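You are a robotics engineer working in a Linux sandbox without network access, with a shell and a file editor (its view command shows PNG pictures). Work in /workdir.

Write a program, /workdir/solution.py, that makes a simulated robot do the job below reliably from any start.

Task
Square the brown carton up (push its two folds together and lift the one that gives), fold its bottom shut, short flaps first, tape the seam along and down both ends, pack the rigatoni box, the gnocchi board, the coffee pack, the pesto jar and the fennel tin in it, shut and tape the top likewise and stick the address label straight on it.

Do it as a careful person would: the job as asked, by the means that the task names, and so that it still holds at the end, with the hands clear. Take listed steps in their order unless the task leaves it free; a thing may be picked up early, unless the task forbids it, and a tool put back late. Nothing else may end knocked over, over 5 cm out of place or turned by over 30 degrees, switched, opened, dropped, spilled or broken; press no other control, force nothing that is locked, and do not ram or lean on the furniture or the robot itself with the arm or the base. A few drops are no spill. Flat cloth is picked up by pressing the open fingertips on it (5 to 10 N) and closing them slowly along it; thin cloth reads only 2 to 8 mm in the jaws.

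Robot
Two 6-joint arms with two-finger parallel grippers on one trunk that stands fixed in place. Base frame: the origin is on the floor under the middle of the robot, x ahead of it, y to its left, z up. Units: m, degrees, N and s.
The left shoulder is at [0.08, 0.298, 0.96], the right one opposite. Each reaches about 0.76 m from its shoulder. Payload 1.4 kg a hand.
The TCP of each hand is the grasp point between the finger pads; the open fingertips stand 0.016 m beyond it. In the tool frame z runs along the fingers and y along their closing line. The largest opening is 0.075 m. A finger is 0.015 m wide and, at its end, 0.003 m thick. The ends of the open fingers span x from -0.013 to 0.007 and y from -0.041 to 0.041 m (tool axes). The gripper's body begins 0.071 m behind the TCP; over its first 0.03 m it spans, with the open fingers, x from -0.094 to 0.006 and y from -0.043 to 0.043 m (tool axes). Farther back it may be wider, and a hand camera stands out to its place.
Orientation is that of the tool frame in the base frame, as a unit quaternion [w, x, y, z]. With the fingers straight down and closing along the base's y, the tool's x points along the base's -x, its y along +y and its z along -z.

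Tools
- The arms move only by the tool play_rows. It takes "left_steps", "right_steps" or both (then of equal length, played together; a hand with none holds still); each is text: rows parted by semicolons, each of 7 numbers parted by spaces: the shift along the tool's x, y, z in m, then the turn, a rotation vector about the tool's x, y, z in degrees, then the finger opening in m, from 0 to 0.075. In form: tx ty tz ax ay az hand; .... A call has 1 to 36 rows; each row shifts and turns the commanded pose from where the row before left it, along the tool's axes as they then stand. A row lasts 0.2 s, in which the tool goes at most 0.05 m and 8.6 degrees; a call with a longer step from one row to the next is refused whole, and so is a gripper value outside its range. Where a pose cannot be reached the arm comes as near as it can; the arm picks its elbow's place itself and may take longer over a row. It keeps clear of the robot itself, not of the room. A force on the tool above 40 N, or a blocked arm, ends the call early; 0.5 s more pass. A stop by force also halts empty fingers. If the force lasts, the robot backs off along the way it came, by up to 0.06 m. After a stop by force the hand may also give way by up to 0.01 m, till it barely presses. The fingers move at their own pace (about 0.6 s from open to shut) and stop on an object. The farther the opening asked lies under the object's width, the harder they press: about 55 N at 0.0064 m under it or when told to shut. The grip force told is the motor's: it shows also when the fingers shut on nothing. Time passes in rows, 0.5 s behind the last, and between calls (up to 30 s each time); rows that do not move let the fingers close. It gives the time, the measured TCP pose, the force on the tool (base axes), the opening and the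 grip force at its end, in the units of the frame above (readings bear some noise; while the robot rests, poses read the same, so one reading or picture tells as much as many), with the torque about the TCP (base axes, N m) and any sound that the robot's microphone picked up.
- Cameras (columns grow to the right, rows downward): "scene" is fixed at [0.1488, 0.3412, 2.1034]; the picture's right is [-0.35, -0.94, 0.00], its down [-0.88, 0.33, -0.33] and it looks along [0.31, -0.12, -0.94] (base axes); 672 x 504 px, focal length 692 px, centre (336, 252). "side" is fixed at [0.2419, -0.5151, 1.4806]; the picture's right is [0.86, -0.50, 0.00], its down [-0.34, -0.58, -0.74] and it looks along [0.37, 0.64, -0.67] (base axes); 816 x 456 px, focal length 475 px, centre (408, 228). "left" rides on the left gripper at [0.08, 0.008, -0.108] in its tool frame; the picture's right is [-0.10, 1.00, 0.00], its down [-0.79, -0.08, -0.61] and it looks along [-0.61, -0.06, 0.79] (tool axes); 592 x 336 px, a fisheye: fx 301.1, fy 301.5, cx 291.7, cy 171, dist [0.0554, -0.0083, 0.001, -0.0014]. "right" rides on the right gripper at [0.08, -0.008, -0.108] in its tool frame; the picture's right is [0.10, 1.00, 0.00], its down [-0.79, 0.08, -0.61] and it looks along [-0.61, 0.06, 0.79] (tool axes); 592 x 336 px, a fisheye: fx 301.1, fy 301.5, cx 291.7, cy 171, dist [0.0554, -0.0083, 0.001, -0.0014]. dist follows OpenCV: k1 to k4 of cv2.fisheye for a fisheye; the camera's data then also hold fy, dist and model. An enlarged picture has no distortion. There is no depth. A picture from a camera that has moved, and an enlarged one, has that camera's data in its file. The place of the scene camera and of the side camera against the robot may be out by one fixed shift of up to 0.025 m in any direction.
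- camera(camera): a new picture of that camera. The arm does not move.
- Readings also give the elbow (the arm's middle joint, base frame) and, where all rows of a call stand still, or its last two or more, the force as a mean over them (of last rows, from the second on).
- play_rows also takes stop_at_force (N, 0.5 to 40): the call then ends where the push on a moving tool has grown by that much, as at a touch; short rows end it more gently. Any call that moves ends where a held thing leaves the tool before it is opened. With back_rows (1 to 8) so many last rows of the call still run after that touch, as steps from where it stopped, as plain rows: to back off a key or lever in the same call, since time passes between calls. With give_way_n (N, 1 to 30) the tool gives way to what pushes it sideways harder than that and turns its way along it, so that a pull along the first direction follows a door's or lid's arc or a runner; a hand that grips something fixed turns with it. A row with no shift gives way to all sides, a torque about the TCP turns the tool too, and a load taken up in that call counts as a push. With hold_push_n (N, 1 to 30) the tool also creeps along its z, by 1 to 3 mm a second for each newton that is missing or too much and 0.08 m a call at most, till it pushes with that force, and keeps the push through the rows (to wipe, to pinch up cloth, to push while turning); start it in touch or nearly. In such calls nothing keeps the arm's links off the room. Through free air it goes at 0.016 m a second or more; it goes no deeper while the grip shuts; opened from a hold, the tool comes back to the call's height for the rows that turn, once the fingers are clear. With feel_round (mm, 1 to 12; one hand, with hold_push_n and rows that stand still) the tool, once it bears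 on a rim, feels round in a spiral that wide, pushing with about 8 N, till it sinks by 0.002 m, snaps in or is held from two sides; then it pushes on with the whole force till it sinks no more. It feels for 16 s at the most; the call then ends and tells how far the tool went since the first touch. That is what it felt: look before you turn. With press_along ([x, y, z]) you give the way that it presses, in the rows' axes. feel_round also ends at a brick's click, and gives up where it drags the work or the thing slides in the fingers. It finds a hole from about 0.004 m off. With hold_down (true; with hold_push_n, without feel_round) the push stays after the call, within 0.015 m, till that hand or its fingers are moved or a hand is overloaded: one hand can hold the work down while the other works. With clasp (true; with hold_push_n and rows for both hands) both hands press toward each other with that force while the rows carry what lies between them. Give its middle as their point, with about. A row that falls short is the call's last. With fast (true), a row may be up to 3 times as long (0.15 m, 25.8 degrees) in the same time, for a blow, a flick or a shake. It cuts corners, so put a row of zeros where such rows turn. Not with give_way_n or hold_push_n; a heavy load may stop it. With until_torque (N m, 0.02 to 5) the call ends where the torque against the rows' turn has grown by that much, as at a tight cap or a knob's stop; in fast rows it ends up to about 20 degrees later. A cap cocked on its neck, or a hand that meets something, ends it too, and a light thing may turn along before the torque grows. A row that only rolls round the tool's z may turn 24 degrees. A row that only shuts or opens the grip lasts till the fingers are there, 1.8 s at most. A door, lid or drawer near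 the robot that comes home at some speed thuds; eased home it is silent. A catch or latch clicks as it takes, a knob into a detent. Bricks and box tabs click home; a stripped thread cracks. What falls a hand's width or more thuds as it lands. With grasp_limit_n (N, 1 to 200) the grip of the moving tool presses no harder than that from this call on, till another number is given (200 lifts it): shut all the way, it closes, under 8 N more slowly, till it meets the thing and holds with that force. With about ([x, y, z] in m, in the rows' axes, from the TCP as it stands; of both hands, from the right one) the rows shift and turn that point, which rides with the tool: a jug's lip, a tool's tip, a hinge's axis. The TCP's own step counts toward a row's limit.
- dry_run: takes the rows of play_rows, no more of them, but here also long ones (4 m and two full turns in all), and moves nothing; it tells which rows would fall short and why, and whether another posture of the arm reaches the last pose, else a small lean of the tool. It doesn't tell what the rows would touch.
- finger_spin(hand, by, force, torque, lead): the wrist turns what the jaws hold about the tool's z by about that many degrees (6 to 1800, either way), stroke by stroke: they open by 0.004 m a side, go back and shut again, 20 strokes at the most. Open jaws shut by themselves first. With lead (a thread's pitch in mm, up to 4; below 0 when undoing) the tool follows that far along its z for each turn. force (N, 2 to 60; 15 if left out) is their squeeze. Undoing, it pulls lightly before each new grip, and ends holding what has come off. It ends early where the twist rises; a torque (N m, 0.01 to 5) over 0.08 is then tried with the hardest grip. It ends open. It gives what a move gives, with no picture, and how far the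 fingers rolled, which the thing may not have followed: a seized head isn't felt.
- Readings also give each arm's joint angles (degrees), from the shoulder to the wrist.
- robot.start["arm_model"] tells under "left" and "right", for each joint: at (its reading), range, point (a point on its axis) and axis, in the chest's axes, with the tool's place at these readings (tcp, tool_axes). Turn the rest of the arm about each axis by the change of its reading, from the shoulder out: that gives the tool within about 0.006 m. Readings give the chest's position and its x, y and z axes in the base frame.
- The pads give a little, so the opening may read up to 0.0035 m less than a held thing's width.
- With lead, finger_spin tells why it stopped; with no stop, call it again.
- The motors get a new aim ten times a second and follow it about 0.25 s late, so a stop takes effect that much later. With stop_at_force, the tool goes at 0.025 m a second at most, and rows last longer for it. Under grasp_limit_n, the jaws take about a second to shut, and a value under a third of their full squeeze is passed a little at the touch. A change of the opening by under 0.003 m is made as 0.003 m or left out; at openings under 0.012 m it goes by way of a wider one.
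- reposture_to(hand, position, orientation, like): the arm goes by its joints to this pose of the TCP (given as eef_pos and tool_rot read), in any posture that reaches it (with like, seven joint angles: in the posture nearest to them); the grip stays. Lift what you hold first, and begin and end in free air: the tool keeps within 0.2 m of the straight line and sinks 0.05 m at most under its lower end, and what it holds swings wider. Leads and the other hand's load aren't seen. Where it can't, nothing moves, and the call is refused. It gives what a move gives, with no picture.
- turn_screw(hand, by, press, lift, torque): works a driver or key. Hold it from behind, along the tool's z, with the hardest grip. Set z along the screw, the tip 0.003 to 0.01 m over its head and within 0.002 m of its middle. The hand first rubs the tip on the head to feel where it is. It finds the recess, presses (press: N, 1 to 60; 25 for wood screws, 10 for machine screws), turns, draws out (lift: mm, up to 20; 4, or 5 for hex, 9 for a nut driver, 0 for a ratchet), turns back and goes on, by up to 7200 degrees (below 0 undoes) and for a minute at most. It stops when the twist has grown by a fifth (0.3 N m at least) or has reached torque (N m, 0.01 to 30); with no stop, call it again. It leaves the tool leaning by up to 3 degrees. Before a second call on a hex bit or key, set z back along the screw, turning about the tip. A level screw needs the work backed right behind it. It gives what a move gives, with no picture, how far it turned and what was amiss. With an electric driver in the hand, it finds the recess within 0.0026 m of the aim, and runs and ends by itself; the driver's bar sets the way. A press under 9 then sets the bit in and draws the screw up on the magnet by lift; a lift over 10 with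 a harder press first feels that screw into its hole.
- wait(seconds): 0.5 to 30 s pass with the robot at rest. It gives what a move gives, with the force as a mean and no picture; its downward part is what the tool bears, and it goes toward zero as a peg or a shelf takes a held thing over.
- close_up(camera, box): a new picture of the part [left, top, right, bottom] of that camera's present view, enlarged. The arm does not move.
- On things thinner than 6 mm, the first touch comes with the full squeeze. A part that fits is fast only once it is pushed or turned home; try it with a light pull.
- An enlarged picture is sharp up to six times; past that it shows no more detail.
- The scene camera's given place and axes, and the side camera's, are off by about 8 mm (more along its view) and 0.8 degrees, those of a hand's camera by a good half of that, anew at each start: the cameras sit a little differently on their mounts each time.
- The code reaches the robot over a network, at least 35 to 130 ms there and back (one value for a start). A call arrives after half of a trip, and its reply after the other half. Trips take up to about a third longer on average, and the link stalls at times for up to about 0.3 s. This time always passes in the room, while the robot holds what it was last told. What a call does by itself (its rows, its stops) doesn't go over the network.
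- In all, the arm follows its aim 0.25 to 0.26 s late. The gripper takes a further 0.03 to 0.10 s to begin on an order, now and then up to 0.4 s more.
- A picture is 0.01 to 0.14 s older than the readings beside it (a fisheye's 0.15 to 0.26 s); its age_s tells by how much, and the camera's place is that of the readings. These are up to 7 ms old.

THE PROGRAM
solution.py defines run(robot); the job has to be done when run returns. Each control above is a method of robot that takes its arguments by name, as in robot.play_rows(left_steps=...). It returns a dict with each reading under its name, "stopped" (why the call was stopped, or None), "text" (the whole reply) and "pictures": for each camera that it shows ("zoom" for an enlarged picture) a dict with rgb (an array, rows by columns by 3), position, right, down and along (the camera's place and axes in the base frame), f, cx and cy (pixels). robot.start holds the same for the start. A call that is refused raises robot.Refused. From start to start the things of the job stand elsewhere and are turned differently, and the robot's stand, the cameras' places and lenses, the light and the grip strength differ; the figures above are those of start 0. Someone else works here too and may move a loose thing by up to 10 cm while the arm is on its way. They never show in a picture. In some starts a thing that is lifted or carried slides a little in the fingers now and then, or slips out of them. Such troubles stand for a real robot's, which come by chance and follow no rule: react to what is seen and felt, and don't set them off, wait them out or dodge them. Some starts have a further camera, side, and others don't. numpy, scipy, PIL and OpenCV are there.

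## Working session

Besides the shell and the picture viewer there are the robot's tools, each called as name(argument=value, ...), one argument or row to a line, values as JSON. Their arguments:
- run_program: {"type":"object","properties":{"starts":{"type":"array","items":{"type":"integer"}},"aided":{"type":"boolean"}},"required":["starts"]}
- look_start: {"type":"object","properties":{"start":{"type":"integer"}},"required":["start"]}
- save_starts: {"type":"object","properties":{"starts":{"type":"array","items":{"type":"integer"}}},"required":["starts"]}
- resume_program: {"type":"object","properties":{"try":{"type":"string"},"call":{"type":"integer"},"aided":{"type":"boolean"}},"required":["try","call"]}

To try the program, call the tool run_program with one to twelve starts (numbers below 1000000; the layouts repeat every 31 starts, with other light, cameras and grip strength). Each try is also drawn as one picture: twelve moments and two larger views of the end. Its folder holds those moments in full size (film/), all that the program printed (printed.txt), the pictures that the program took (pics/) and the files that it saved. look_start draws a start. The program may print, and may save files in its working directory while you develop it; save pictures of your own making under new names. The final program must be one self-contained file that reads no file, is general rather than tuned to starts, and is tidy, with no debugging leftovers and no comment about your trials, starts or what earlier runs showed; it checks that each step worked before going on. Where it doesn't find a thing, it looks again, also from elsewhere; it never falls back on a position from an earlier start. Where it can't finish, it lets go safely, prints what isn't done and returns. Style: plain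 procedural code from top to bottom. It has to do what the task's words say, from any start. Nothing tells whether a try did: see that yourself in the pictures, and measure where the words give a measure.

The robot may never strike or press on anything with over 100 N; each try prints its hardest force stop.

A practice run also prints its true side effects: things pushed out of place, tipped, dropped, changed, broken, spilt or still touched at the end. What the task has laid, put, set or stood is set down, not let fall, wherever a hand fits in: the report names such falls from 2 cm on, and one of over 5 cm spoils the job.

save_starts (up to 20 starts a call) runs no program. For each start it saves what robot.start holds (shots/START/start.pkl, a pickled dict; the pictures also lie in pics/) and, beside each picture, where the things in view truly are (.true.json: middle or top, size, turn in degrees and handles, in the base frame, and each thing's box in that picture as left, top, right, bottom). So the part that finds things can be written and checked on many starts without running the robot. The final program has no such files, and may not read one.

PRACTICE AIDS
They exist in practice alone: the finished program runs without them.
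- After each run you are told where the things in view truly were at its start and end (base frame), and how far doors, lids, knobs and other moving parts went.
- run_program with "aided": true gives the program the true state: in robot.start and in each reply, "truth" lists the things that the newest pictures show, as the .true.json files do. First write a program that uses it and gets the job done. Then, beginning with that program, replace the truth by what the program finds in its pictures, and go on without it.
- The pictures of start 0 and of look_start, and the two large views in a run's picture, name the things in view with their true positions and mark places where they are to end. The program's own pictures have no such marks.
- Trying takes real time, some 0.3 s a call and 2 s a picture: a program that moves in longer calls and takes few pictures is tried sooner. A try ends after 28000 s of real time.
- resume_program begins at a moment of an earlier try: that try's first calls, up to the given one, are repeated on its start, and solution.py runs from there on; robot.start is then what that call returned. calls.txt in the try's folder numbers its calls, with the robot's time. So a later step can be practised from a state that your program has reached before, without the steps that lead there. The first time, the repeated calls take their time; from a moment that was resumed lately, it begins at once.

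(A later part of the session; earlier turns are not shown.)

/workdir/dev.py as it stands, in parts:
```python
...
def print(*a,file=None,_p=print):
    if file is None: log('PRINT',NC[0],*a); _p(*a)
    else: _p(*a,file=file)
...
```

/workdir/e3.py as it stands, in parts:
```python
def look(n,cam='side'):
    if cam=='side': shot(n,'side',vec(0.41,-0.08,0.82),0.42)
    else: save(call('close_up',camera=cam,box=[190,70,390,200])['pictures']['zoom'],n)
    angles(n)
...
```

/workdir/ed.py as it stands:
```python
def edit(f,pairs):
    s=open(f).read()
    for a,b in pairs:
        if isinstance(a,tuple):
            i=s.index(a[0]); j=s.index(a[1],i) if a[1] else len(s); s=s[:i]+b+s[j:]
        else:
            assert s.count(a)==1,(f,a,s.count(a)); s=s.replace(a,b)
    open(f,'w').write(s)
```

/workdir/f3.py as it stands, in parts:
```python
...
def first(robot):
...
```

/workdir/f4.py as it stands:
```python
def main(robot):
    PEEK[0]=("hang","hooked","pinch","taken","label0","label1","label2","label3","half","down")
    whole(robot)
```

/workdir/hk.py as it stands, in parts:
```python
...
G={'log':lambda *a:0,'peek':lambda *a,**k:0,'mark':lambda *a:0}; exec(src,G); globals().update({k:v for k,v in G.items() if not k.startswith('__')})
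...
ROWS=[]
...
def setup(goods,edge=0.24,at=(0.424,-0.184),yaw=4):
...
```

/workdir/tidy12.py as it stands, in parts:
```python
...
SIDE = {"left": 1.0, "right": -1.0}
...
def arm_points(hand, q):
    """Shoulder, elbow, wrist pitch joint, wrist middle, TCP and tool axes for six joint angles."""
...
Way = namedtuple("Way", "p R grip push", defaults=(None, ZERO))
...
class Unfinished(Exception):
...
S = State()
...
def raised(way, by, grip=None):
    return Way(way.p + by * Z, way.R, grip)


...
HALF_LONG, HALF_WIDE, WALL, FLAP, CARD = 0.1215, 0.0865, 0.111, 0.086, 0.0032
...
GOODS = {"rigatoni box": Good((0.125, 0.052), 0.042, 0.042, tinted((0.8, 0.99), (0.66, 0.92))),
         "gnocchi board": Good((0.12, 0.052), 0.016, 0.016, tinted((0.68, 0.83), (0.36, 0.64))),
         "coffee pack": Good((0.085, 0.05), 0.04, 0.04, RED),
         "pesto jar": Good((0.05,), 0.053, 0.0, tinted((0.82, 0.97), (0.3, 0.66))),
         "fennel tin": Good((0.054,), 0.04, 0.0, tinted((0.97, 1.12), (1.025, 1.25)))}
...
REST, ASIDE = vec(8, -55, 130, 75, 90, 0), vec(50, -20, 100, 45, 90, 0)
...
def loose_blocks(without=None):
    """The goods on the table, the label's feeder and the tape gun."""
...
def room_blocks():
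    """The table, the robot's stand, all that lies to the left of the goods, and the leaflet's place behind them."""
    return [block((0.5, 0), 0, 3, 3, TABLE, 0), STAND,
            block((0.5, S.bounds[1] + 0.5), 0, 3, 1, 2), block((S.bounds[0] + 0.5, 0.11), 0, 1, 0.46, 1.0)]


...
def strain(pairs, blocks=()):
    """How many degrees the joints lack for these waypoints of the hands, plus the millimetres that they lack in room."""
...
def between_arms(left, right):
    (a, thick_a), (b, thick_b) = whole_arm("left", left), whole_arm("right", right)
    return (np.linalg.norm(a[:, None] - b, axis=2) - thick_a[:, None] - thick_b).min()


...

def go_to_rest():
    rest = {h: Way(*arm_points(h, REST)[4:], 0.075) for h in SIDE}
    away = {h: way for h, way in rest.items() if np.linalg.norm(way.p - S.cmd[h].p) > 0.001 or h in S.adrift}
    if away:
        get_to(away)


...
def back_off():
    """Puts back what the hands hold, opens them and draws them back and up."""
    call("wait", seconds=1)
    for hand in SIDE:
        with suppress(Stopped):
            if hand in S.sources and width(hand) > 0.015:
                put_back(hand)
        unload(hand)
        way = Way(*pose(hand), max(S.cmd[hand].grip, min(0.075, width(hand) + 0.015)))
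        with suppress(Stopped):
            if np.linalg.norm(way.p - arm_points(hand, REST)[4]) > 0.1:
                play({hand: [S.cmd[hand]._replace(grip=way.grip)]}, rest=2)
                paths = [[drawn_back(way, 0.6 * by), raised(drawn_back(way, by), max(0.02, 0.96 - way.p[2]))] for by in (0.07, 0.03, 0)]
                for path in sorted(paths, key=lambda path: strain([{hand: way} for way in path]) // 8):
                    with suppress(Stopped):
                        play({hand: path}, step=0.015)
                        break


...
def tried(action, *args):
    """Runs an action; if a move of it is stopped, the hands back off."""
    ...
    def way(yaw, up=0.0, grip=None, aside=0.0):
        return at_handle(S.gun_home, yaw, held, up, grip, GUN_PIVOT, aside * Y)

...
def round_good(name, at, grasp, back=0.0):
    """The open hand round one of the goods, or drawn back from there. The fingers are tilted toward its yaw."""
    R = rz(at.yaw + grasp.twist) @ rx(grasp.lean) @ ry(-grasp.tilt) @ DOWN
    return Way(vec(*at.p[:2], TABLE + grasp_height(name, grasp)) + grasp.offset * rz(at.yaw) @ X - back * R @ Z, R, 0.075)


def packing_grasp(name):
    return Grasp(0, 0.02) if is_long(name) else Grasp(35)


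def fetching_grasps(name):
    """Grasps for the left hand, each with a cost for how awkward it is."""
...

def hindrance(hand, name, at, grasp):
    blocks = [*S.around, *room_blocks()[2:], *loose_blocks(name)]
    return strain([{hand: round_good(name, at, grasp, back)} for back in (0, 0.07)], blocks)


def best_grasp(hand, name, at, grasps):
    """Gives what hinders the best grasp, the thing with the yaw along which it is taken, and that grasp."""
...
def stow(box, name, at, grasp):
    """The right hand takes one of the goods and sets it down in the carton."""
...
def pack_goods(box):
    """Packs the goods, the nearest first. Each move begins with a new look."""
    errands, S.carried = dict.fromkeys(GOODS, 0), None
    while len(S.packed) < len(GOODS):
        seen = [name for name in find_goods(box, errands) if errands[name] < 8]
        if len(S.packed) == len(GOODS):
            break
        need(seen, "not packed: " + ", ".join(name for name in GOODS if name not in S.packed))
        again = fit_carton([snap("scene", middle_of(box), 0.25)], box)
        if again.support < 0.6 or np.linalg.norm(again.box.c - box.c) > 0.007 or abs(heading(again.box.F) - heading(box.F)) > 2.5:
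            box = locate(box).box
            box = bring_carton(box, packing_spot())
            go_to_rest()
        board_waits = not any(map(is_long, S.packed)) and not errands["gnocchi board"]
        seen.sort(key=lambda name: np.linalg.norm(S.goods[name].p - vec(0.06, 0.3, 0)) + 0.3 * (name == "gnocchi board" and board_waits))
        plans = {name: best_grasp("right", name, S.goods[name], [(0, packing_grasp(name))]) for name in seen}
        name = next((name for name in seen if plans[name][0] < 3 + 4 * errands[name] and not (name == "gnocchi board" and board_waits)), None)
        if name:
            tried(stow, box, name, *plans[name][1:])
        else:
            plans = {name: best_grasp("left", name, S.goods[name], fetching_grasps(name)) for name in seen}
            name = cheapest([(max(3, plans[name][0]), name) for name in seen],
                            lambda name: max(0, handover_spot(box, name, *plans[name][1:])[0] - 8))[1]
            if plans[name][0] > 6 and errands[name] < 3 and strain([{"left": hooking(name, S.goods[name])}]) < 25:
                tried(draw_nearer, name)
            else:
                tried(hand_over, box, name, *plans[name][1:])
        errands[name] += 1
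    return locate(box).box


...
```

resume_program(
  try="079_start139",
  call=294,
)

```text
start 139: the program ran to its end; ended at 568 s after 3 calls; force stops 0; side effects: pp pesto is still touched; picture: runs/080_start139/film.png
truly, at the start (base frame, m): brown carton middle [0.468, -0.075, 0.742], turned -99.0 degrees; rigatoni box middle [0.386, 0.316, 0.761], turned -46.0 degrees; brown carton inside top [0.419, -0.068, 0.828], turned -99.0 degrees; gnocchi board middle [0.59, 0.198, 0.748], turned 91.0 degrees; coffee pack middle [0.497, 0.15, 0.76], turned -122.0 degrees; pesto jar middle [0.332, 0.204, 0.766], turned -19.0 degrees; fennel tin middle [0.493, 0.292, 0.76], turned 89.0 degrees; address label middle [0.707, -0.294, 0.815], turned -96.0 degrees; brown carton back bottom flap middle [0.345, -0.229, 0.752], turned to 0.0 degrees (shut 90.0, open 0.0); brown carton front bottom flap middle [0.37, -0.061, 0.742], turned to 0.0 degrees (shut 90.0, open 0.0); brown carton left bottom flap middle [0.379, -0.027, 0.749], turned to 0.0 degrees (shut 90.0, open 0.0); brown carton right bottom flap middle [0.343, -0.264, 0.745], turned to -0.0 degrees (shut 90.0, open 0.0); brown carton back wall middle [0.442, -0.243, 0.752], turned to 178.0 degrees (shut 90.0, open 0.0); brown carton left wall middle [0.473, -0.041, 0.749], turned to 2.0 degrees (shut 90.0, open 0.0); brown carton right wall middle [0.437, -0.278, 0.745], turned to 2.0 degrees (shut 90.0, open 0.0); brown carton back top flap middle [0.54, -0.258, 0.752], turned to 0.0 degrees (shut 90.0, open 0.0)
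truly, at the end (base frame, m): brown carton middle [0.514, -0.176, 0.797], turned -87.0 degrees; rigatoni box middle [0.386, 0.316, 0.761], turned -46.0 degrees; brown carton inside top [0.427, -0.181, 0.748], turned -87.0 degrees; gnocchi board middle [0.59, 0.198, 0.748], turned 91.0 degrees; coffee pack middle [0.497, 0.15, 0.76], turned -122.0 degrees; pesto jar middle [0.269, 0.287, 0.813], turned -21.0 degrees; fennel tin middle [0.493, 0.292, 0.76], turned 89.0 degrees; address label middle [0.707, -0.294, 0.815], turned -96.0 degrees; brown carton left wall middle [0.42, -0.059, 0.797], turned to 89.7 degrees (shut 90.0, open 0.0); brown carton left top flap middle [0.42, -0.06, 0.892], turned to 1.4 degrees (shut 90.0, open 0.0); brown carton left bottom flap middle [0.423, -0.102, 0.746], turned to 89.9 degrees (shut 90.0, open 0.0)
truly, parts that move: brown carton back bottom flap turns from 90 (shut) to 0 (open) degrees: 0 at the start, 0 to 90.3 on the way, 90.2 at the end; brown carton front bottom flap turns from 90 (shut) to 0 (open) degrees: 0 at the start, 0 to 90.3 on the way, 90.2 at the end; brown carton left bottom flap turns from 90 (shut) to 0 (open) degrees: 0 at the start, 0 to 117.1 on the way, 89.9 at the end; brown carton right bottom flap turns from 90 (shut) to 0 (open) degrees: -0 at the start, -0 to 117.2 on the way, 89.9 at the end; brown carton back wall turns from 90 (shut) to 0 (open) degrees: 178 at the start, 45 to 178 on the way, 90.3 at the end; brown carton left wall turns from 90 (shut) to 0 (open) degrees: 2 at the start, 2 to 135 on the way, 89.7 at the end; brown carton right wall turns from 90 (shut) to 0 (open) degrees: 2 at the start, 2 to 135 on the way, 89.7 at the end; brown carton back top flap turns from 90 (shut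) to 0 (open) degrees: 0 at the start, -3.6 to 1.6 on the way, 1 at the end
time_s: 566.4
left_eef_pos: [0.1677, 0.2844, 1.002]
left_tool_rot: [0.254, 0.069, 0.964, -0.023]
left_ft_force: [0.9, -0.6, 0.0]
left_moment: [0.02, -0.06, 0.05]
left_grip_width: 0.075
left_gripper_force: 0.1
left_joint angles: [7.0, -54.3, 0.0, 130.0, 74.7, 88.9, -0.9]
left_elbow: [-0.1329, 0.324, 1.114]
right_eef_pos: [0.2606, 0.2974, 0.7956]
right_tool_rot: [0.246, -0.527, 0.788, 0.202]
right_ft_force: [-0.4, -0.6, -3.3]
right_moment: [0.07, 0.02, 0.03]
right_grip_width: 0.0495
right_gripper_force: 17.1
right_joint angles: [70.8, 71.2, 0.0, 39.7, 32.0, 88.7, 3.8]
right_elbow: [0.1492, -0.0452, 1.045]
right joints allow a turn about the tool's z of: [30.0, -30.0]
chest position: [-0.0002, 0.0001, 0.9602]
chest axes: [[1.0, 0.0, 0.0], [0.0, 1.0, 0.0], [0.0, 0.0, 1.0]]
right hand would fall short: row 2, 3, 4, 5, 6, 7, 8 (row 2: the arm would meet the other arm; short by 0.025 m and 0.0 degrees; no clear posture reaches the last pose from here; it does with the tool turned by [28.0, -11.0, -2.0] degrees about the base axes)
time_s: 567.5
left_eef_pos: [0.1676, 0.2844, 1.002]
left_tool_rot: [0.254, 0.069, 0.964, -0.023]
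left_ft_force: [0.9, -0.9, -0.5]
left_moment: [0.04, -0.07, 0.02]
left_grip_width: 0.075
left_gripper_force: 0.0
left_joint angles: [7.0, -54.3, 0.0, 130.0, 74.7, 88.9, -0.9]
left_elbow: [-0.1329, 0.324, 1.114]
right_eef_pos: [0.2598, 0.2978, 0.8274]
right_tool_rot: [0.248, -0.527, 0.787, 0.203]
right_ft_force: [0.0, -1.6, -4.0]
right_moment: [0.08, 0.06, 0.02]
right_grip_width: 0.0495
right_gripper_force: 16.2
right_joint angles: [70.9, 69.8, 0.0, 35.3, 37.6, 88.7, 3.8]
right_elbow: [0.1481, -0.047, 1.0509]
right hand out of reach, approached as far as the arm can: row 2 (row 2: the arm would meet the other arm; short by 0.027 m and 0.0 degrees)
right joints allow a turn about the tool's z of: [110.0, 0.0]
chest position: [-0.0002, 0.0001, 0.9602]
chest axes: [[1.0, 0.0, 0.0], [0.0, 1.0, 0.0], [0.0, 0.0, 1.0]]
```

```bash
cd /workdir; export OMP_NUM_THREADS=1 OPENBLAS_NUM_THREADS=1; cp tidy12.py solution.py; grep -n "arm_points(h, REST)\|arm_points(hand, REST)\|arm_points(\"left\", REST)\|arm_points(\"right\", REST)" plan.py job.py pack.py; python3 - <<'E'
from ed import edit
edit('plan.py',[('''def go_to_rest():
    rest = {h: Way(*arm_points(h, REST)[4:], 0.075) for h in SIDE}
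    away = {h: way for h, way in rest.items() if np.linalg.norm(way.p - S.cmd[h].p) > 0.001 or h in S.adrift}
''','''def resting(hand):
    return Way(*arm_points(hand, REST)[4:], 0.075)


def go_to_rest():
    away = {h: resting(h) for h in SIDE if np.linalg.norm(resting(h).p - S.cmd[h].p) > 0.001 or h in S.adrift}
''')])
edit('job.py',[('np.linalg.norm(way.p - arm_points(hand, REST)[4]) > 0.1','np.linalg.norm(way.p - resting(hand).p) > 0.1')])
edit('pack.py',[('''def hindrance(hand, name, at, grasp):
    blocks = [*S.around, *room_blocks()[2:], *loose_blocks(name)]
    return strain([{hand: round_good(name, at, grasp, back)} for back in (0, 0.07)], blocks)
''','''def hindrance(hand, name, at, grasp):
    """The strain of a grasp. The right hand also needs room to lift the thing past the resting left arm."""
    ways = [round_good(name, at, grasp, back) for back in (0, 0.07)]
    lacks = [0.04 - between_arms(resting("left"), raised(way, 0.09)) for way in ways if hand == "right"]
    return strain([{hand: way} for way in ways], [*S.around, *room_blocks()[2:], *loose_blocks(name)]) + 1000 * max([0, *lacks])
'''),
('''    """Packs the goods, the nearest first. Each move begins with a new look."""
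    errands, S.carried = dict.fromkeys(GOODS, 0), None
''','''    """Packs the goods, the nearest first, each after a new look. The left hand brings what the right cannot take or keeps missing."""
    errands, misses, S.carried = dict.fromkeys(GOODS, 0), dict.fromkeys(GOODS, 0), None
'''),
('''        name = next((name for name in seen if plans[name][0] < 3 + 4 * errands[name] and not (name == "gnocchi board" and board_waits)), None)
        if name:
            tried(stow, box, name, *plans[name][1:])
''','''        passed = [name for name in seen if name == "gnocchi board" and board_waits or misses[name] > 3 and S.goods[name].p[1] > box.c[1] + HALF_LONG]
        name = next((name for name in seen if plans[name][0] < 3 + 4 * errands[name] and name not in passed), None)
        if name:
            misses[name] += not tried(stow, box, name, *plans[name][1:])
'''),
('''                tried(hand_over, box, name, *plans[name][1:])
        errands[name] += 1
''','''                tried(hand_over, box, name, *plans[name][1:])
            misses[name] = 0
        errands[name] += 1
''')])
E
cat > hk3.py <<'E'
from hk import *
rest=resting('left')
# direct picks by the right hand over a grid: cost, and the least room between the arms on the whole move
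G['width']=lambda h:0.05
for n in ('pesto jar','rigatoni box'):
  print(n)
  for x in (0.22,0.25,0.28,0.31,0.34,0.38):
    s=''
    for y in (0.1,0.15,0.19,0.22,0.25,0.28,0.31):
        box=setup({n:(x,y,60)},edge=0.18)
        pl=best_grasp('right',n,S.goods[n],[(0,packing_grasp(n))])
        if pl[0]<11:
            stow(box,n,*pl[1:]); m=min(between_arms(rest,Way(p,R,0.06)) for h,f,l,L in ROWS for p,q,mm,R in L)
            s+=' R%3.0f/%3.0f'%(pl[0],m*1000)
        else:
            pl=best_grasp('left',n,S.goods[n],fetching_grasps(n)); s+=' L%3.0f    '%pl[0]
    print(x,s)
E
time python3 hk3.py
```

```text
plan.py:155:    rest = {h: Way(*arm_points(h, REST)[4:], 0.075) for h in SIDE}
job.py:53:            if np.linalg.norm(way.p - arm_points(hand, REST)[4]) > 0.1:
pesto jar
0.22  L  0     L  0     L  0     L  0     L  0     L  0     L  0    
0.25  R  0/ 81 R  0/ 51 R  0/ 30 R  9/  7 L  0     L  0     L  0    
0.28  R  0/ 82 R  0/ 41 R  0/ 27 R  0/ 23 R  0/ 17 R  7/ 24 L  0    
0.31  R  0/ 98 R  0/ 73 R  0/ 53 R  0/ 50 R  0/ 41 R  2/ 38 L  0    
0.34  R  0/124 R  0/ 96 R  0/ 82 R  0/ 71 R  0/ 65 L  0     L  0    
0.38  R  0/155 R  0/132 R  0/112 R  0/103 R  7/ 99 L  0     L  0    
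rigatoni box
0.22  L  0     L  0     L  0     L  0     L  0     L  0     L  0    
0.25  R  0/ 49 L  0     L  0     L  0     L  0     L  0     L  0    
0.28  R  2/ 71 L  0     L  0     L  0     L  0     L  0     L  0    
0.31  L  0     L  0     L  0     L  0     L  0     L  0     L  0    
0.34  L  0     L  0     L  0     L  0     L  0     L  0     L  0    
0.38  L  0     L  0     L  0     L  0     L  0     L  0     L  0    
real	0m7.432s
user	0m7.140s
sys	0m0.119s
```

```bash
cd /workdir; export OMP_NUM_THREADS=1 OPENBLAS_NUM_THREADS=1; python3 - <<'E'
from ed import edit
edit('pack.py',[('''raised(way, 0.09)) for way in ways if hand == "right"]''','''raised(way, up)) for way in ways for up in (0.09, 0.18) if hand == "right"]''')])
E
python3 hk3.py | head -7; (python3 dry.py f4.py 0 3 5 7 10 15 17 18 > o0.txt 2>&1 &) ; sleep 3; python3 dry.py f4.py 20 21 23 24 25 26 27 28 29 > o1.txt 2>&1; sleep 5; cut -c1-260 o0.txt o1.txt
```

```text
pesto jar
0.22  L  0     L  0     L  0     L  0     L  0     L  0     L  0    
0.25  R  0/ 81 R  0/ 51 R  0/ 30 L  0     L  0     L  0     L  0    
0.28  R  0/ 82 R  0/ 41 R  0/ 42 R  6/ 24 L  0     L  0     L  0    
0.31  R  0/ 98 R  0/ 73 R  0/ 53 R  0/ 51 R  0/ 49 R  5/ 38 L  0    
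0.34  R  0/124 R  0/ 96 R  0/ 82 R  0/ 71 R  0/ 65 L  0     L  0    
0.38  R  0/155 R  0/132 R  0/112 R  0/103 R  7/ 99 L  0     L  0    
0 41,-3/0 41,-2/0 41,-4/0 44,-4/0 42,-4/0 42,-12/50 45,-8/0 44,-7/0 43,-17/0 42,-6/0 45,-11/50 41,2/-15 | r:tried 23/0 r:sight_ro 16/0 l:cut_tape 16/0 l:tried 16/0 70 42 [-0.1  0.   0. ] 0 low 0 sight 0.90 [-0.  0.] end [ 0.  0. -0.] sight 0.90 [-0.  0.] end [
3 46,-10/-10 46,-9/-10 46,-10/-10 44,-4/0 42,-4/0 42,-12/50 45,-8/0 44,-7/0 43,-17/0 42,-6/0 46,-11/50 42,14/-15 | r:tried 23/0 r:sight_ro 17/0 l:cut_tape 16/0 l:tried 16/0 r:take_lab 18/0 r:stick_la 14/0 29 26 [-0.02  0.   -0.  ] 0 low 0 sight 0.90 [-0.  0.] 
5 42,-12/9 43,-13/9 42,-4/0 42,-12/50 45,-8/0 44,-7/0 43,-17/0 42,-6/0 46,-12/50 46,-4/-15 | r:tried 23/0 l:cut_tape 16/0 l:tried 16/0  low 0 sight 0.90 [-0.  0.] end [ 0.  0. -0.] sight 0.90 [-0.  0.] end [ 0. -0. -0.] 
7 41,-14/0 41,-13/0 41,-14/0 42,-4/0 42,-12/50 45,-8/0 44,-7/0 43,-17/0 42,-6/0 46,-12/50 46,-2/-15 | r:tried 23/0 l:cut_tape 16/0 l:tried 16/0 45 35 [ 0.    0.06 11.  ] 0 cof 59 low 0 sight 0.90 [-0.  0.] end [ 0.  0. -0.] sight 0.90 [-0.  0.] end [ 0. -0. -0
10 45,-1/0 45,-0/0 45,-6/0 42,-4/0 42,-12/50 45,-8/0 44,-7/0 43,-16/0 42,-6/0 45,-11/50 37,5/-15 | r:tried 23/0 l:cut_tape 16/0 l:tried 16/0 73 40 [-0.04  0.02  0.  ] 0 low 0 sight 0.90 [-0.  0.] end [ 0.  0. -0.] sight 0.90 [-0.  0.] end [ 0. -0. -0.] 
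15 43,-18/-9 44,-17/-9 44,-15/-9 42,-4/0 42,-12/50 45,-8/0 44,-7/0 43,-17/0 42,-6/0 46,-12/50 44,1/-15 | r:tried 23/0 r:sight_ro 17/0 l:cut_tape 16/0 l:tried 16/0 45 28 [-0.02 -0.02 -0.  ] 0 low 0 sight 0.90 [-0.  0.] end [ 0.  0. -0.] sight 0.90 [-0.  0.] end
17 48,-12/0 48,-11/0 48,-14/0 42,-4/0 42,-12/50 45,-8/0 44,-7/0 43,-17/0 42,-6/0 46,-12/50 46,-4/-15 | r:tried 23/0 r:sight_ro 16/0 l:cut_tape 16/0 l:tried 16/0 47 35 [0.02 0.06 0.  ] 0 cof 9 low 0 sight 0.90 [-0.  0.] end [ 0.  0. -0.] sight 0.90 [-0.  0.] en
18 36,-5/0 36,-4/0 36,-12/0 44,-7/0 42,-6/0 42,-12/50 45,-8/0 44,-7/0 43,-17/0 42,-6/0 45,-11/50 46,-3/-15 | r:tried 23/0 l:cut_tape 16/0 l:tried 16/0 70 38 [0.   0.08 0.  ] 0.05 pes 24 low 0 sight 0.90 [-0.  0.] end [ 0.  0. -0.] sight 0.90 [-0.  0.] end [ 0.
20 38,-11/3 38,-10/3 38,-13/3 42,-4/0 42,-12/50 45,-8/0 44,-7/0 43,-17/0 42,-6/0 46,-12/50 46,-4/-15 | r:tried 23/0 l:cut_tape 16/0 l:tried 16/0 47 40 [-0.02  0.04  0.  ] 0 gno 21 low 0 sight 0.90 [-0.  0.] end [ 0.  0. -0.] sight 0.90 [-0.  0.] end [ 0. -0. -
21 44,-9/3 44,-9/3 44,-12/3 42,-4/0 42,-12/50 45,-8/0 44,-7/0 43,-17/0 42,-6/0 46,-12/50 46,-1/-15 | r:tried 23/0 r:sight_ro 15/0 l:cut_tape 16/0 l:tried 16/0 47 32 [0.   0.04 0.  ] 0 low 0 sight 0.90 [-0.  0.] end [ 0.  0. -0.] sight 0.90 [-0.  0.] end [ 0. -
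23 42,-10/17 42,-10/17 41,-9/17 44,-7/0 42,-4/0 42,-12/50 45,-8/0 44,-7/0 43,-17/0 42,-6/0 46,-12/50 46,-4/-15 | r:break_cr 25/0 r:tried 25/0 l:cut_tape 16/0 l:tried 16/0 65 31 [0.   0.02 0.  ] 0 low 0 sight 0.90 [-0.  0.] end [ 0.  0. -0.] sight 0.90 [-0.  0.
24 37,-5/-5 37,-4/-5 36,-10/-5 42,-9/0 42,-4/0 40,-11/50 45,-6/0 44,-7/0 39,-17/0 42,-6/0 44,-7/50 46,-4/-15 |  98 57 [ 0.04  0.06 -0.  ] 0.05 low 0 sight 0.90 [-0.  0.] end [ 0.  0. -0.] sight 0.90 [-0.  0.] end [ 0. -0. -0.] 
25 47,-5/14 47,-5/14 47,-4/14 42,-4/0 42,-12/50 45,-8/0 44,-7/0 43,-17/0 42,-6/0 46,-10/50 46,-4/-15 | r:break_cr 20/0 r:tried 23/0 r:sight_ro 16/0 l:cut_tape 16/0 l:tried 16/0 83 32 [-0.02  0.04  0.  ] 0 low 0 sight 0.90 [-0.  0.] end [ 0.  0. -0.] sight 0.90
26 36,-16/8 36,-16/8 36,-16/8 44,-11/0 42,-11/0 42,-12/50 46,-11/0 44,-11/0 43,-17/0 42,-6/0 46,-12/50 45,-1/-15 | r:lean_far 28/0 r:fold_lon 24/0 r:tried 24/0 l:cut_tape 16/0 l:tried 16/0 55 45 [-0.02  0.06 -8.  ] 0.1 low 0 sight 0.90 [-0.  0.] end [ 0.  0. -
27 38,-8/0 38,-7/0 38,-8/0 42,-4/0 42,-12/50 45,-8/0 44,-7/0 43,-17/0 42,-6/0 45,-11/50 45,9/-15 | r:tried 23/0 l:cut_tape 16/0 l:tried 16/0 55 39 [-0.08 -0.02 -6.  ] 0 low 0 sight 0.90 [-0.  0.] end [ 0.  0. -0.] sight 0.90 [-0.  0.] end [ 0. -0. -0.] 
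28 41,-4/28 42,-4/28 44,-7/0 41,-4/0 42,-12/50 45,-8/0 44,-7/0 43,-17/0 42,-6/0 45,-11/50 39,-2/-15 | r:break_cr 23/0 r:move 15/0 r:tried 25/0 r:swing_wa 25/0 l:cut_tape 16/0 l:tried 16/0 rig 4 low 0 sight 0.90 [-0.  0.] end [ 0.  0. -0.] sight 0.90 [-0.  0.] 
29 38,-13/0 38,-12/0 38,-14/0 42,-4/0 42,-12/50 45,-8/0 44,-7/0 43,-17/0 42,-6/0 46,-12/50 46,3/-15 | r:tried 23/0 l:cut_tape 16/0 l:tried 16/0 45 31 [-0.02  0.04  1.  ] 0 low 0 sight 0.90 [-0.  0.] end [ 0.  0. -0.] sight 0.90 [-0.  0.] end [ 0. -0. -0.] 
```

```bash
cd /workdir; mkdir -p bak13; cp kin.py mot.py see.py plan.py job.py pack.py bak13/; python3 tidy.py; cp solution.py tidy13.py; diff tidy12.py tidy13.py
```

```text
S unread set()
undefined set() lines 2317 longest 159
925a926,929
> def resting(hand):
>     return Way(*arm_points(hand, REST)[4:], 0.075)
> 
> 
927,928c931
<     rest = {h: Way(*arm_points(h, REST)[4:], 0.075) for h in SIDE}
<     away = {h: way for h, way in rest.items() if np.linalg.norm(way.p - S.cmd[h].p) > 0.001 or h in S.adrift}
---
>     away = {h: resting(h) for h in SIDE if np.linalg.norm(resting(h).p - S.cmd[h].p) > 0.001 or h in S.adrift}
1010c1013
<             if np.linalg.norm(way.p - arm_points(hand, REST)[4]) > 0.1:
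---
>             if np.linalg.norm(way.p - resting(hand).p) > 0.1:
2007,2008c2010,2013
<     blocks = [*S.around, *room_blocks()[2:], *loose_blocks(name)]
<     return strain([{hand: round_good(name, at, grasp, back)} for back in (0, 0.07)], blocks)
---
>     """The strain of a grasp. The right hand also needs room to lift the thing past the resting left arm."""
>     ways = [round_good(name, at, grasp, back) for back in (0, 0.07)]
>     lacks = [0.04 - between_arms(resting("left"), raised(way, up)) for way in ways for up in (0.09, 0.18) if hand == "right"]
>     return strain([{hand: way} for way in ways], [*S.around, *room_blocks()[2:], *loose_blocks(name)]) + 1000 * max([0, *lacks])
2160,2161c2165,2166
<     """Packs the goods, the nearest first. Each move begins with a new look."""
<     errands, S.carried = dict.fromkeys(GOODS, 0), None
---
>     """Packs the goods, the nearest first, each after a new look. The left hand brings what the right cannot take or keeps missing."""
>     errands, misses, S.carried = dict.fromkeys(GOODS, 0), dict.fromkeys(GOODS, 0), None
2175c2180,2181
<         name = next((name for name in seen if plans[name][0] < 3 + 4 * errands[name] and not (name == "gnocchi board" and board_waits)), None)
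---
>         passed = [name for name in seen if name == "gnocchi board" and board_waits or misses[name] > 3 and S.goods[name].p[1] > box.c[1] + HALF_LONG]
>         name = next((name for name in seen if plans[name][0] < 3 + 4 * errands[name] and name not in passed), None)
2177c2183
<             tried(stow, box, name, *plans[name][1:])
---
>             misses[name] += not tried(stow, box, name, *plans[name][1:])
2185a2192
>             misses[name] = 0
```

run_program(
  starts=[139,141,142,144,145,147,148,149,150,151,152,153],
)

```text
start 139: the program ran to its end; ended at 1199 s after 603 calls; force stops 0; side effects: none; picture: runs/081_start139/film.png
truly, at the start (base frame, m): brown carton middle [0.468, -0.075, 0.742], turned -99.0 degrees; rigatoni box middle [0.386, 0.316, 0.761], turned -46.0 degrees; brown carton inside top [0.419, -0.068, 0.828], turned -99.0 degrees; gnocchi board middle [0.59, 0.198, 0.748], turned 91.0 degrees; coffee pack middle [0.497, 0.15, 0.76], turned -122.0 degrees; pesto jar middle [0.332, 0.204, 0.766], turned -19.0 degrees; fennel tin middle [0.493, 0.292, 0.76], turned 89.0 degrees; address label middle [0.707, -0.294, 0.815], turned -96.0 degrees; brown carton back bottom flap middle [0.345, -0.229, 0.752], turned to 0.0 degrees (shut 90.0, open 0.0); brown carton front bottom flap middle [0.37, -0.061, 0.742], turned to 0.0 degrees (shut 90.0, open 0.0); brown carton left bottom flap middle [0.379, -0.027, 0.749], turned to 0.0 degrees (shut 90.0, open 0.0); brown carton right bottom flap middle [0.343, -0.264, 0.745], turned to -0.0 degrees (shut 90.0, open 0.0); brown carton back wall middle [0.442, -0.243, 0.752], turned to 178.0 degrees (shut 90.0, open 0.0); brown carton left wall middle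 [0.473, -0.041, 0.749], turned to 2.0 degrees (shut 90.0, open 0.0); brown carton right wall middle [0.437, -0.278, 0.745], turned to 2.0 degrees (shut 90.0, open 0.0); brown carton back top flap middle [0.54, -0.258, 0.752], turned to 0.0 degrees (shut 90.0, open 0.0)
truly, at the end (base frame, m): brown carton middle [0.552, -0.004, 0.797], turned -103.0 degrees; rigatoni box middle [0.51, -0.019, 0.768], turned -106.0 degrees; brown carton inside top [0.467, 0.015, 0.748], turned -103.0 degrees; gnocchi board middle [0.443, -0.002, 0.794], turned -102.0 degrees; coffee pack middle [0.442, -0.002, 0.766], turned 78.0 degrees; pesto jar middle [0.533, 0.068, 0.774], turned 0.0 degrees; address label middle [0.515, 0.004, 0.855], turned -13.0 degrees; brown carton right wall middle [0.44, -0.105, 0.797], turned to 89.2 degrees (shut 90.0, open 0.0); brown carton right top flap middle [0.449, -0.062, 0.849], turned to 90.0 degrees (shut 90.0, open 0.0); brown carton back wall middle [0.382, 0.032, 0.797], turned to 90.8 degrees (shut 90.0, open 0.0); brown carton back top flap middle [0.424, 0.023, 0.853], turned to 90.2 degrees (shut 90.0, open 0.0); brown carton left top flap middle [0.484, 0.091, 0.849], turned to 90.0 degrees (shut 90.0, open 0.0); brown carton left wall middle [0.493, 0.133, 0.797], turned to 89.2 degrees (shut 90.0, open 0.0); red tape gun middle [0.439, -0.513, 0.769], turned 15.0 degrees; brown carton right bottom flap middle [0.449, -0.062, 0.745], turned to 89.7 degrees (shut 90.0, open 0.0); brown carton back bottom flap middle [0.424, 0.023, 0.742], turned to 90.0 degrees (shut 90.0, open 0.0)
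truly, parts that move: brown carton back bottom flap turns from 90 (shut) to 0 (open) degrees: 0 at the start, 0 to 90.3 on the way, 90 at the end; brown carton front bottom flap turns from 90 (shut) to 0 (open) degrees: 0 at the start, 0 to 90.3 on the way, 90 at the end; brown carton left bottom flap turns from 90 (shut) to 0 (open) degrees: 0 at the start, 0 to 117.5 on the way, 89.7 at the end; brown carton right bottom flap turns from 90 (shut) to 0 (open) degrees: -0 at the start, -0 to 116.6 on the way, 89.7 at the end; brown carton back wall turns from 90 (shut) to 0 (open) degrees: 178 at the start, 45 to 178 on the way, 90.8 at the end; brown carton left wall turns from 90 (shut) to 0 (open) degrees: 2 at the start, 2 to 135 on the way, 89.2 at the end; brown carton right wall turns from 90 (shut) to 0 (open) degrees: 2 at the start, 2 to 135 on the way, 89.2 at the end; brown carton back top flap turns from 90 (shut) to 0 (open) degrees: 0 at the start, -13.4 to 90.3 on the way, 90.2 at the end
Stopped: the rigatoni box is not where it was seen

start 141: the program ran to its end; ended at 1097 s after 582 calls; force stops 0; side effects: none; picture: runs/081_start141/film.png
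truly, at the start (base frame, m): brown carton middle [0.46, -0.095, 0.742], turned -90.0 degrees; rigatoni box middle [0.351, 0.26, 0.761], turned -20.0 degrees; brown carton inside top [0.41, -0.095, 0.828], turned -90.0 degrees; gnocchi board middle [0.546, 0.354, 0.748], turned -142.0 degrees; coffee pack middle [0.661, -0.048, 0.76], turned 80.0 degrees; pesto jar middle [0.436, 0.153, 0.766], turned 81.0 degrees; fennel tin middle [0.653, 0.181, 0.76], turned 77.0 degrees; address label middle [0.685, -0.35, 0.815], turned -90.0 degrees; brown carton right bottom flap middle [0.365, -0.3, 0.745], turned to -0.0 degrees (shut 90.0, open 0.0); brown carton left bottom flap middle [0.365, -0.06, 0.749], turned to 0.0 degrees (shut 90.0, open 0.0); brown carton back bottom flap middle [0.361, -0.265, 0.752], turned to 0.0 degrees (shut 90.0, open 0.0); red tape gun middle [0.489, -0.516, 0.769], turned 10.0 degrees; brown carton front bottom flap middle [0.361, -0.095, 0.742], turned to 0.0 degrees (shut 90.0, open 0.0); brown carton left wall middle [0.46, -0.06, 0.749], turned to 2.0 degrees (shut 90.0, open 0.0); brown carton right wall middle [0.46, -0.3, 0.745], turned to 2.0 degrees (shut 90.0, open 0.0); brown carton back wall middle [0.46, -0.265, 0.752], turned to 178.0 degrees (shut 90.0, open 0.0)
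truly, at the end (base frame, m): brown carton middle [0.553, -0.06, 0.797], turned -104.0 degrees; rigatoni box middle [0.512, -0.074, 0.768], turned -107.0 degrees; brown carton inside top [0.469, -0.039, 0.748], turned -104.0 degrees; gnocchi board middle [0.443, -0.057, 0.755], turned 76.0 degrees; coffee pack middle [0.446, -0.052, 0.783], turned 76.0 degrees; pesto jar middle [0.534, 0.016, 0.774], turned 109.0 degrees; fennel tin middle [0.465, 0.034, 0.767], turned 137.0 degrees; address label middle [0.517, -0.05, 0.855], turned -14.0 degrees; brown carton right top flap middle [0.45, -0.116, 0.849], turned to 89.9 degrees (shut 90.0, open 0.0); brown carton right wall middle [0.439, -0.157, 0.797], turned to 89.9 degrees (shut 90.0, open 0.0); brown carton back top flap middle [0.426, -0.029, 0.853], turned to 90.2 degrees (shut 90.0, open 0.0); brown carton back wall middle [0.385, -0.018, 0.797], turned to 90.1 degrees (shut 90.0, open 0.0); brown carton right bottom flap middle [0.45, -0.116, 0.745], turned to 89.7 degrees (shut 90.0, open 0.0); brown carton left top flap middle [0.488, 0.037, 0.849], turned to 89.9 degrees (shut 90.0, open 0.0); brown carton left wall middle [0.498, 0.079, 0.797], turned to 89.9 degrees (shut 90.0, open 0.0); brown carton front top flap middle [0.511, -0.05, 0.853], turned to 90.2 degrees (shut 90.0, open 0.0)
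truly, parts that move: brown carton right bottom flap turns from 90 (shut) to 0 (open) degrees: -0 at the start, -0 to 118.1 on the way, 89.7 at the end; brown carton left bottom flap turns from 90 (shut) to 0 (open) degrees: 0 at the start, 0 to 115.5 on the way, 89.7 at the end; brown carton back bottom flap turns from 90 (shut) to 0 (open) degrees: 0 at the start, 0 to 90.3 on the way, 90 at the end; brown carton front bottom flap turns from 90 (shut) to 0 (open) degrees: 0 at the start, 0 to 90.3 on the way, 90 at the end; brown carton left wall turns from 90 (shut) to 0 (open) degrees: 2 at the start, 2 to 135 on the way, 89.9 at the end; brown carton right wall turns from 90 (shut) to 0 (open) degrees: 2 at the start, 2 to 135 on the way, 89.9 at the end; brown carton back wall turns from 90 (shut) to 0 (open) degrees: 178 at the start, 45 to 178 on the way, 90.1 at the end; brown carton left top flap turns from 90 (shut) to 0 (open) degrees: 0 at the start, 0 to 122.7 on the way, 89.9 at the end

start 142: the program ran to its end; ended at 1123 s after 601 calls; force stops 0; side effects: none; picture: runs/081_start142/film.png
truly, at the start (base frame, m): brown carton middle [0.36, -0.045, 0.742], turned -90.0 degrees; rigatoni box middle [0.329, 0.349, 0.761], turned -4.0 degrees; brown carton inside top [0.31, -0.045, 0.828], turned -90.0 degrees; gnocchi board middle [0.406, 0.44, 0.748], turned -10.0 degrees; coffee pack middle [0.46, 0.283, 0.76], turned 2.0 degrees; pesto jar middle [0.551, 0.265, 0.766], turned -76.0 degrees; fennel tin middle [0.335, 0.117, 0.76], turned -124.0 degrees; address label middle [0.585, -0.3, 0.815], turned -90.0 degrees; brown carton left bottom flap middle [0.265, -0.01, 0.749], turned to 0.0 degrees (shut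 90.0, open 0.0); brown carton front bottom flap middle [0.261, -0.045, 0.742], turned to 0.0 degrees (shut 90.0, open 0.0); brown carton left wall middle [0.36, -0.01, 0.749], turned to 2.0 degrees (shut 90.0, open 0.0); brown carton back bottom flap middle [0.261, -0.215, 0.752], turned to 0.0 degrees (shut 90.0, open 0.0); brown carton left top flap middle [0.455, -0.01, 0.749], turned to 0.0 degrees (shut 90.0, open 0.0); brown carton front top flap middle [0.459, -0.045, 0.742], turned to 0.0 degrees (shut 90.0, open 0.0); brown carton back wall middle [0.36, -0.215, 0.752], turned to 178.0 degrees (shut 90.0, open 0.0); brown carton right bottom flap middle [0.265, -0.25, 0.745], turned to -0.0 degrees (shut 90.0, open 0.0)
truly, at the end (base frame, m): brown carton middle [0.536, -0.057, 0.797], turned -105.0 degrees; rigatoni box middle [0.49, -0.072, 0.768], turned -107.0 degrees; brown carton inside top [0.452, -0.034, 0.748], turned -105.0 degrees; coffee pack middle [0.423, -0.049, 0.783], turned -106.0 degrees; pesto jar middle [0.445, 0.037, 0.774], turned -46.0 degrees; fennel tin middle [0.511, 0.018, 0.767], turned -106.0 degrees; address label middle [0.494, -0.032, 0.855], turned -15.0 degrees; brown carton right top flap middle [0.432, -0.11, 0.849], turned to 90.0 degrees (shut 90.0, open 0.0); brown carton right wall middle [0.42, -0.152, 0.797], turned to 89.7 degrees (shut 90.0, open 0.0); brown carton back top flap middle [0.41, -0.023, 0.853], turned to 90.2 degrees (shut 90.0, open 0.0); red tape gun middle [0.397, -0.462, 0.769], turned 11.0 degrees; brown carton back wall middle [0.368, -0.012, 0.797], turned to 90.3 degrees (shut 90.0, open 0.0); brown carton right bottom flap middle [0.432, -0.11, 0.745], turned to 89.7 degrees (shut 90.0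, open 0.0); brown carton left top flap middle [0.473, 0.042, 0.849], turned to 89.9 degrees (shut 90.0, open 0.0); brown carton left wall middle [0.484, 0.083, 0.797], turned to 89.7 degrees (shut 90.0, open 0.0); brown carton front top flap middle [0.495, -0.045, 0.853], turned to 90.2 degrees (shut 90.0, open 0.0)
truly, parts that move: brown carton left bottom flap turns from 90 (shut) to 0 (open) degrees: 0 at the start, 0 to 117.2 on the way, 89.7 at the end; brown carton front bottom flap turns from 90 (shut) to 0 (open) degrees: 0 at the start, 0 to 90.3 on the way, 90 at the end; brown carton left wall turns from 90 (shut) to 0 (open) degrees: 2 at the start, 2 to 135 on the way, 89.7 at the end; brown carton back bottom flap turns from 90 (shut) to 0 (open) degrees: 0 at the start, 0 to 90.3 on the way, 90 at the end; brown carton left top flap turns from 90 (shut) to 0 (open) degrees: 0 at the start, 0 to 116.1 on the way, 89.9 at the end; brown carton front top flap turns from 90 (shut) to 0 (open) degrees: 0 at the start, -8.8 to 90.3 on the way, 90.2 at the end; brown carton back wall turns from 90 (shut) to 0 (open) degrees: 178 at the start, 45 to 178 on the way, 90.3 at the end; brown carton right bottom flap turns from 90 (shut) to 0 (open) degrees: -0 at the start, -0 to 117.2 on the way, 89.7 at the end
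Stopped: the fennel tin is not where it was seen

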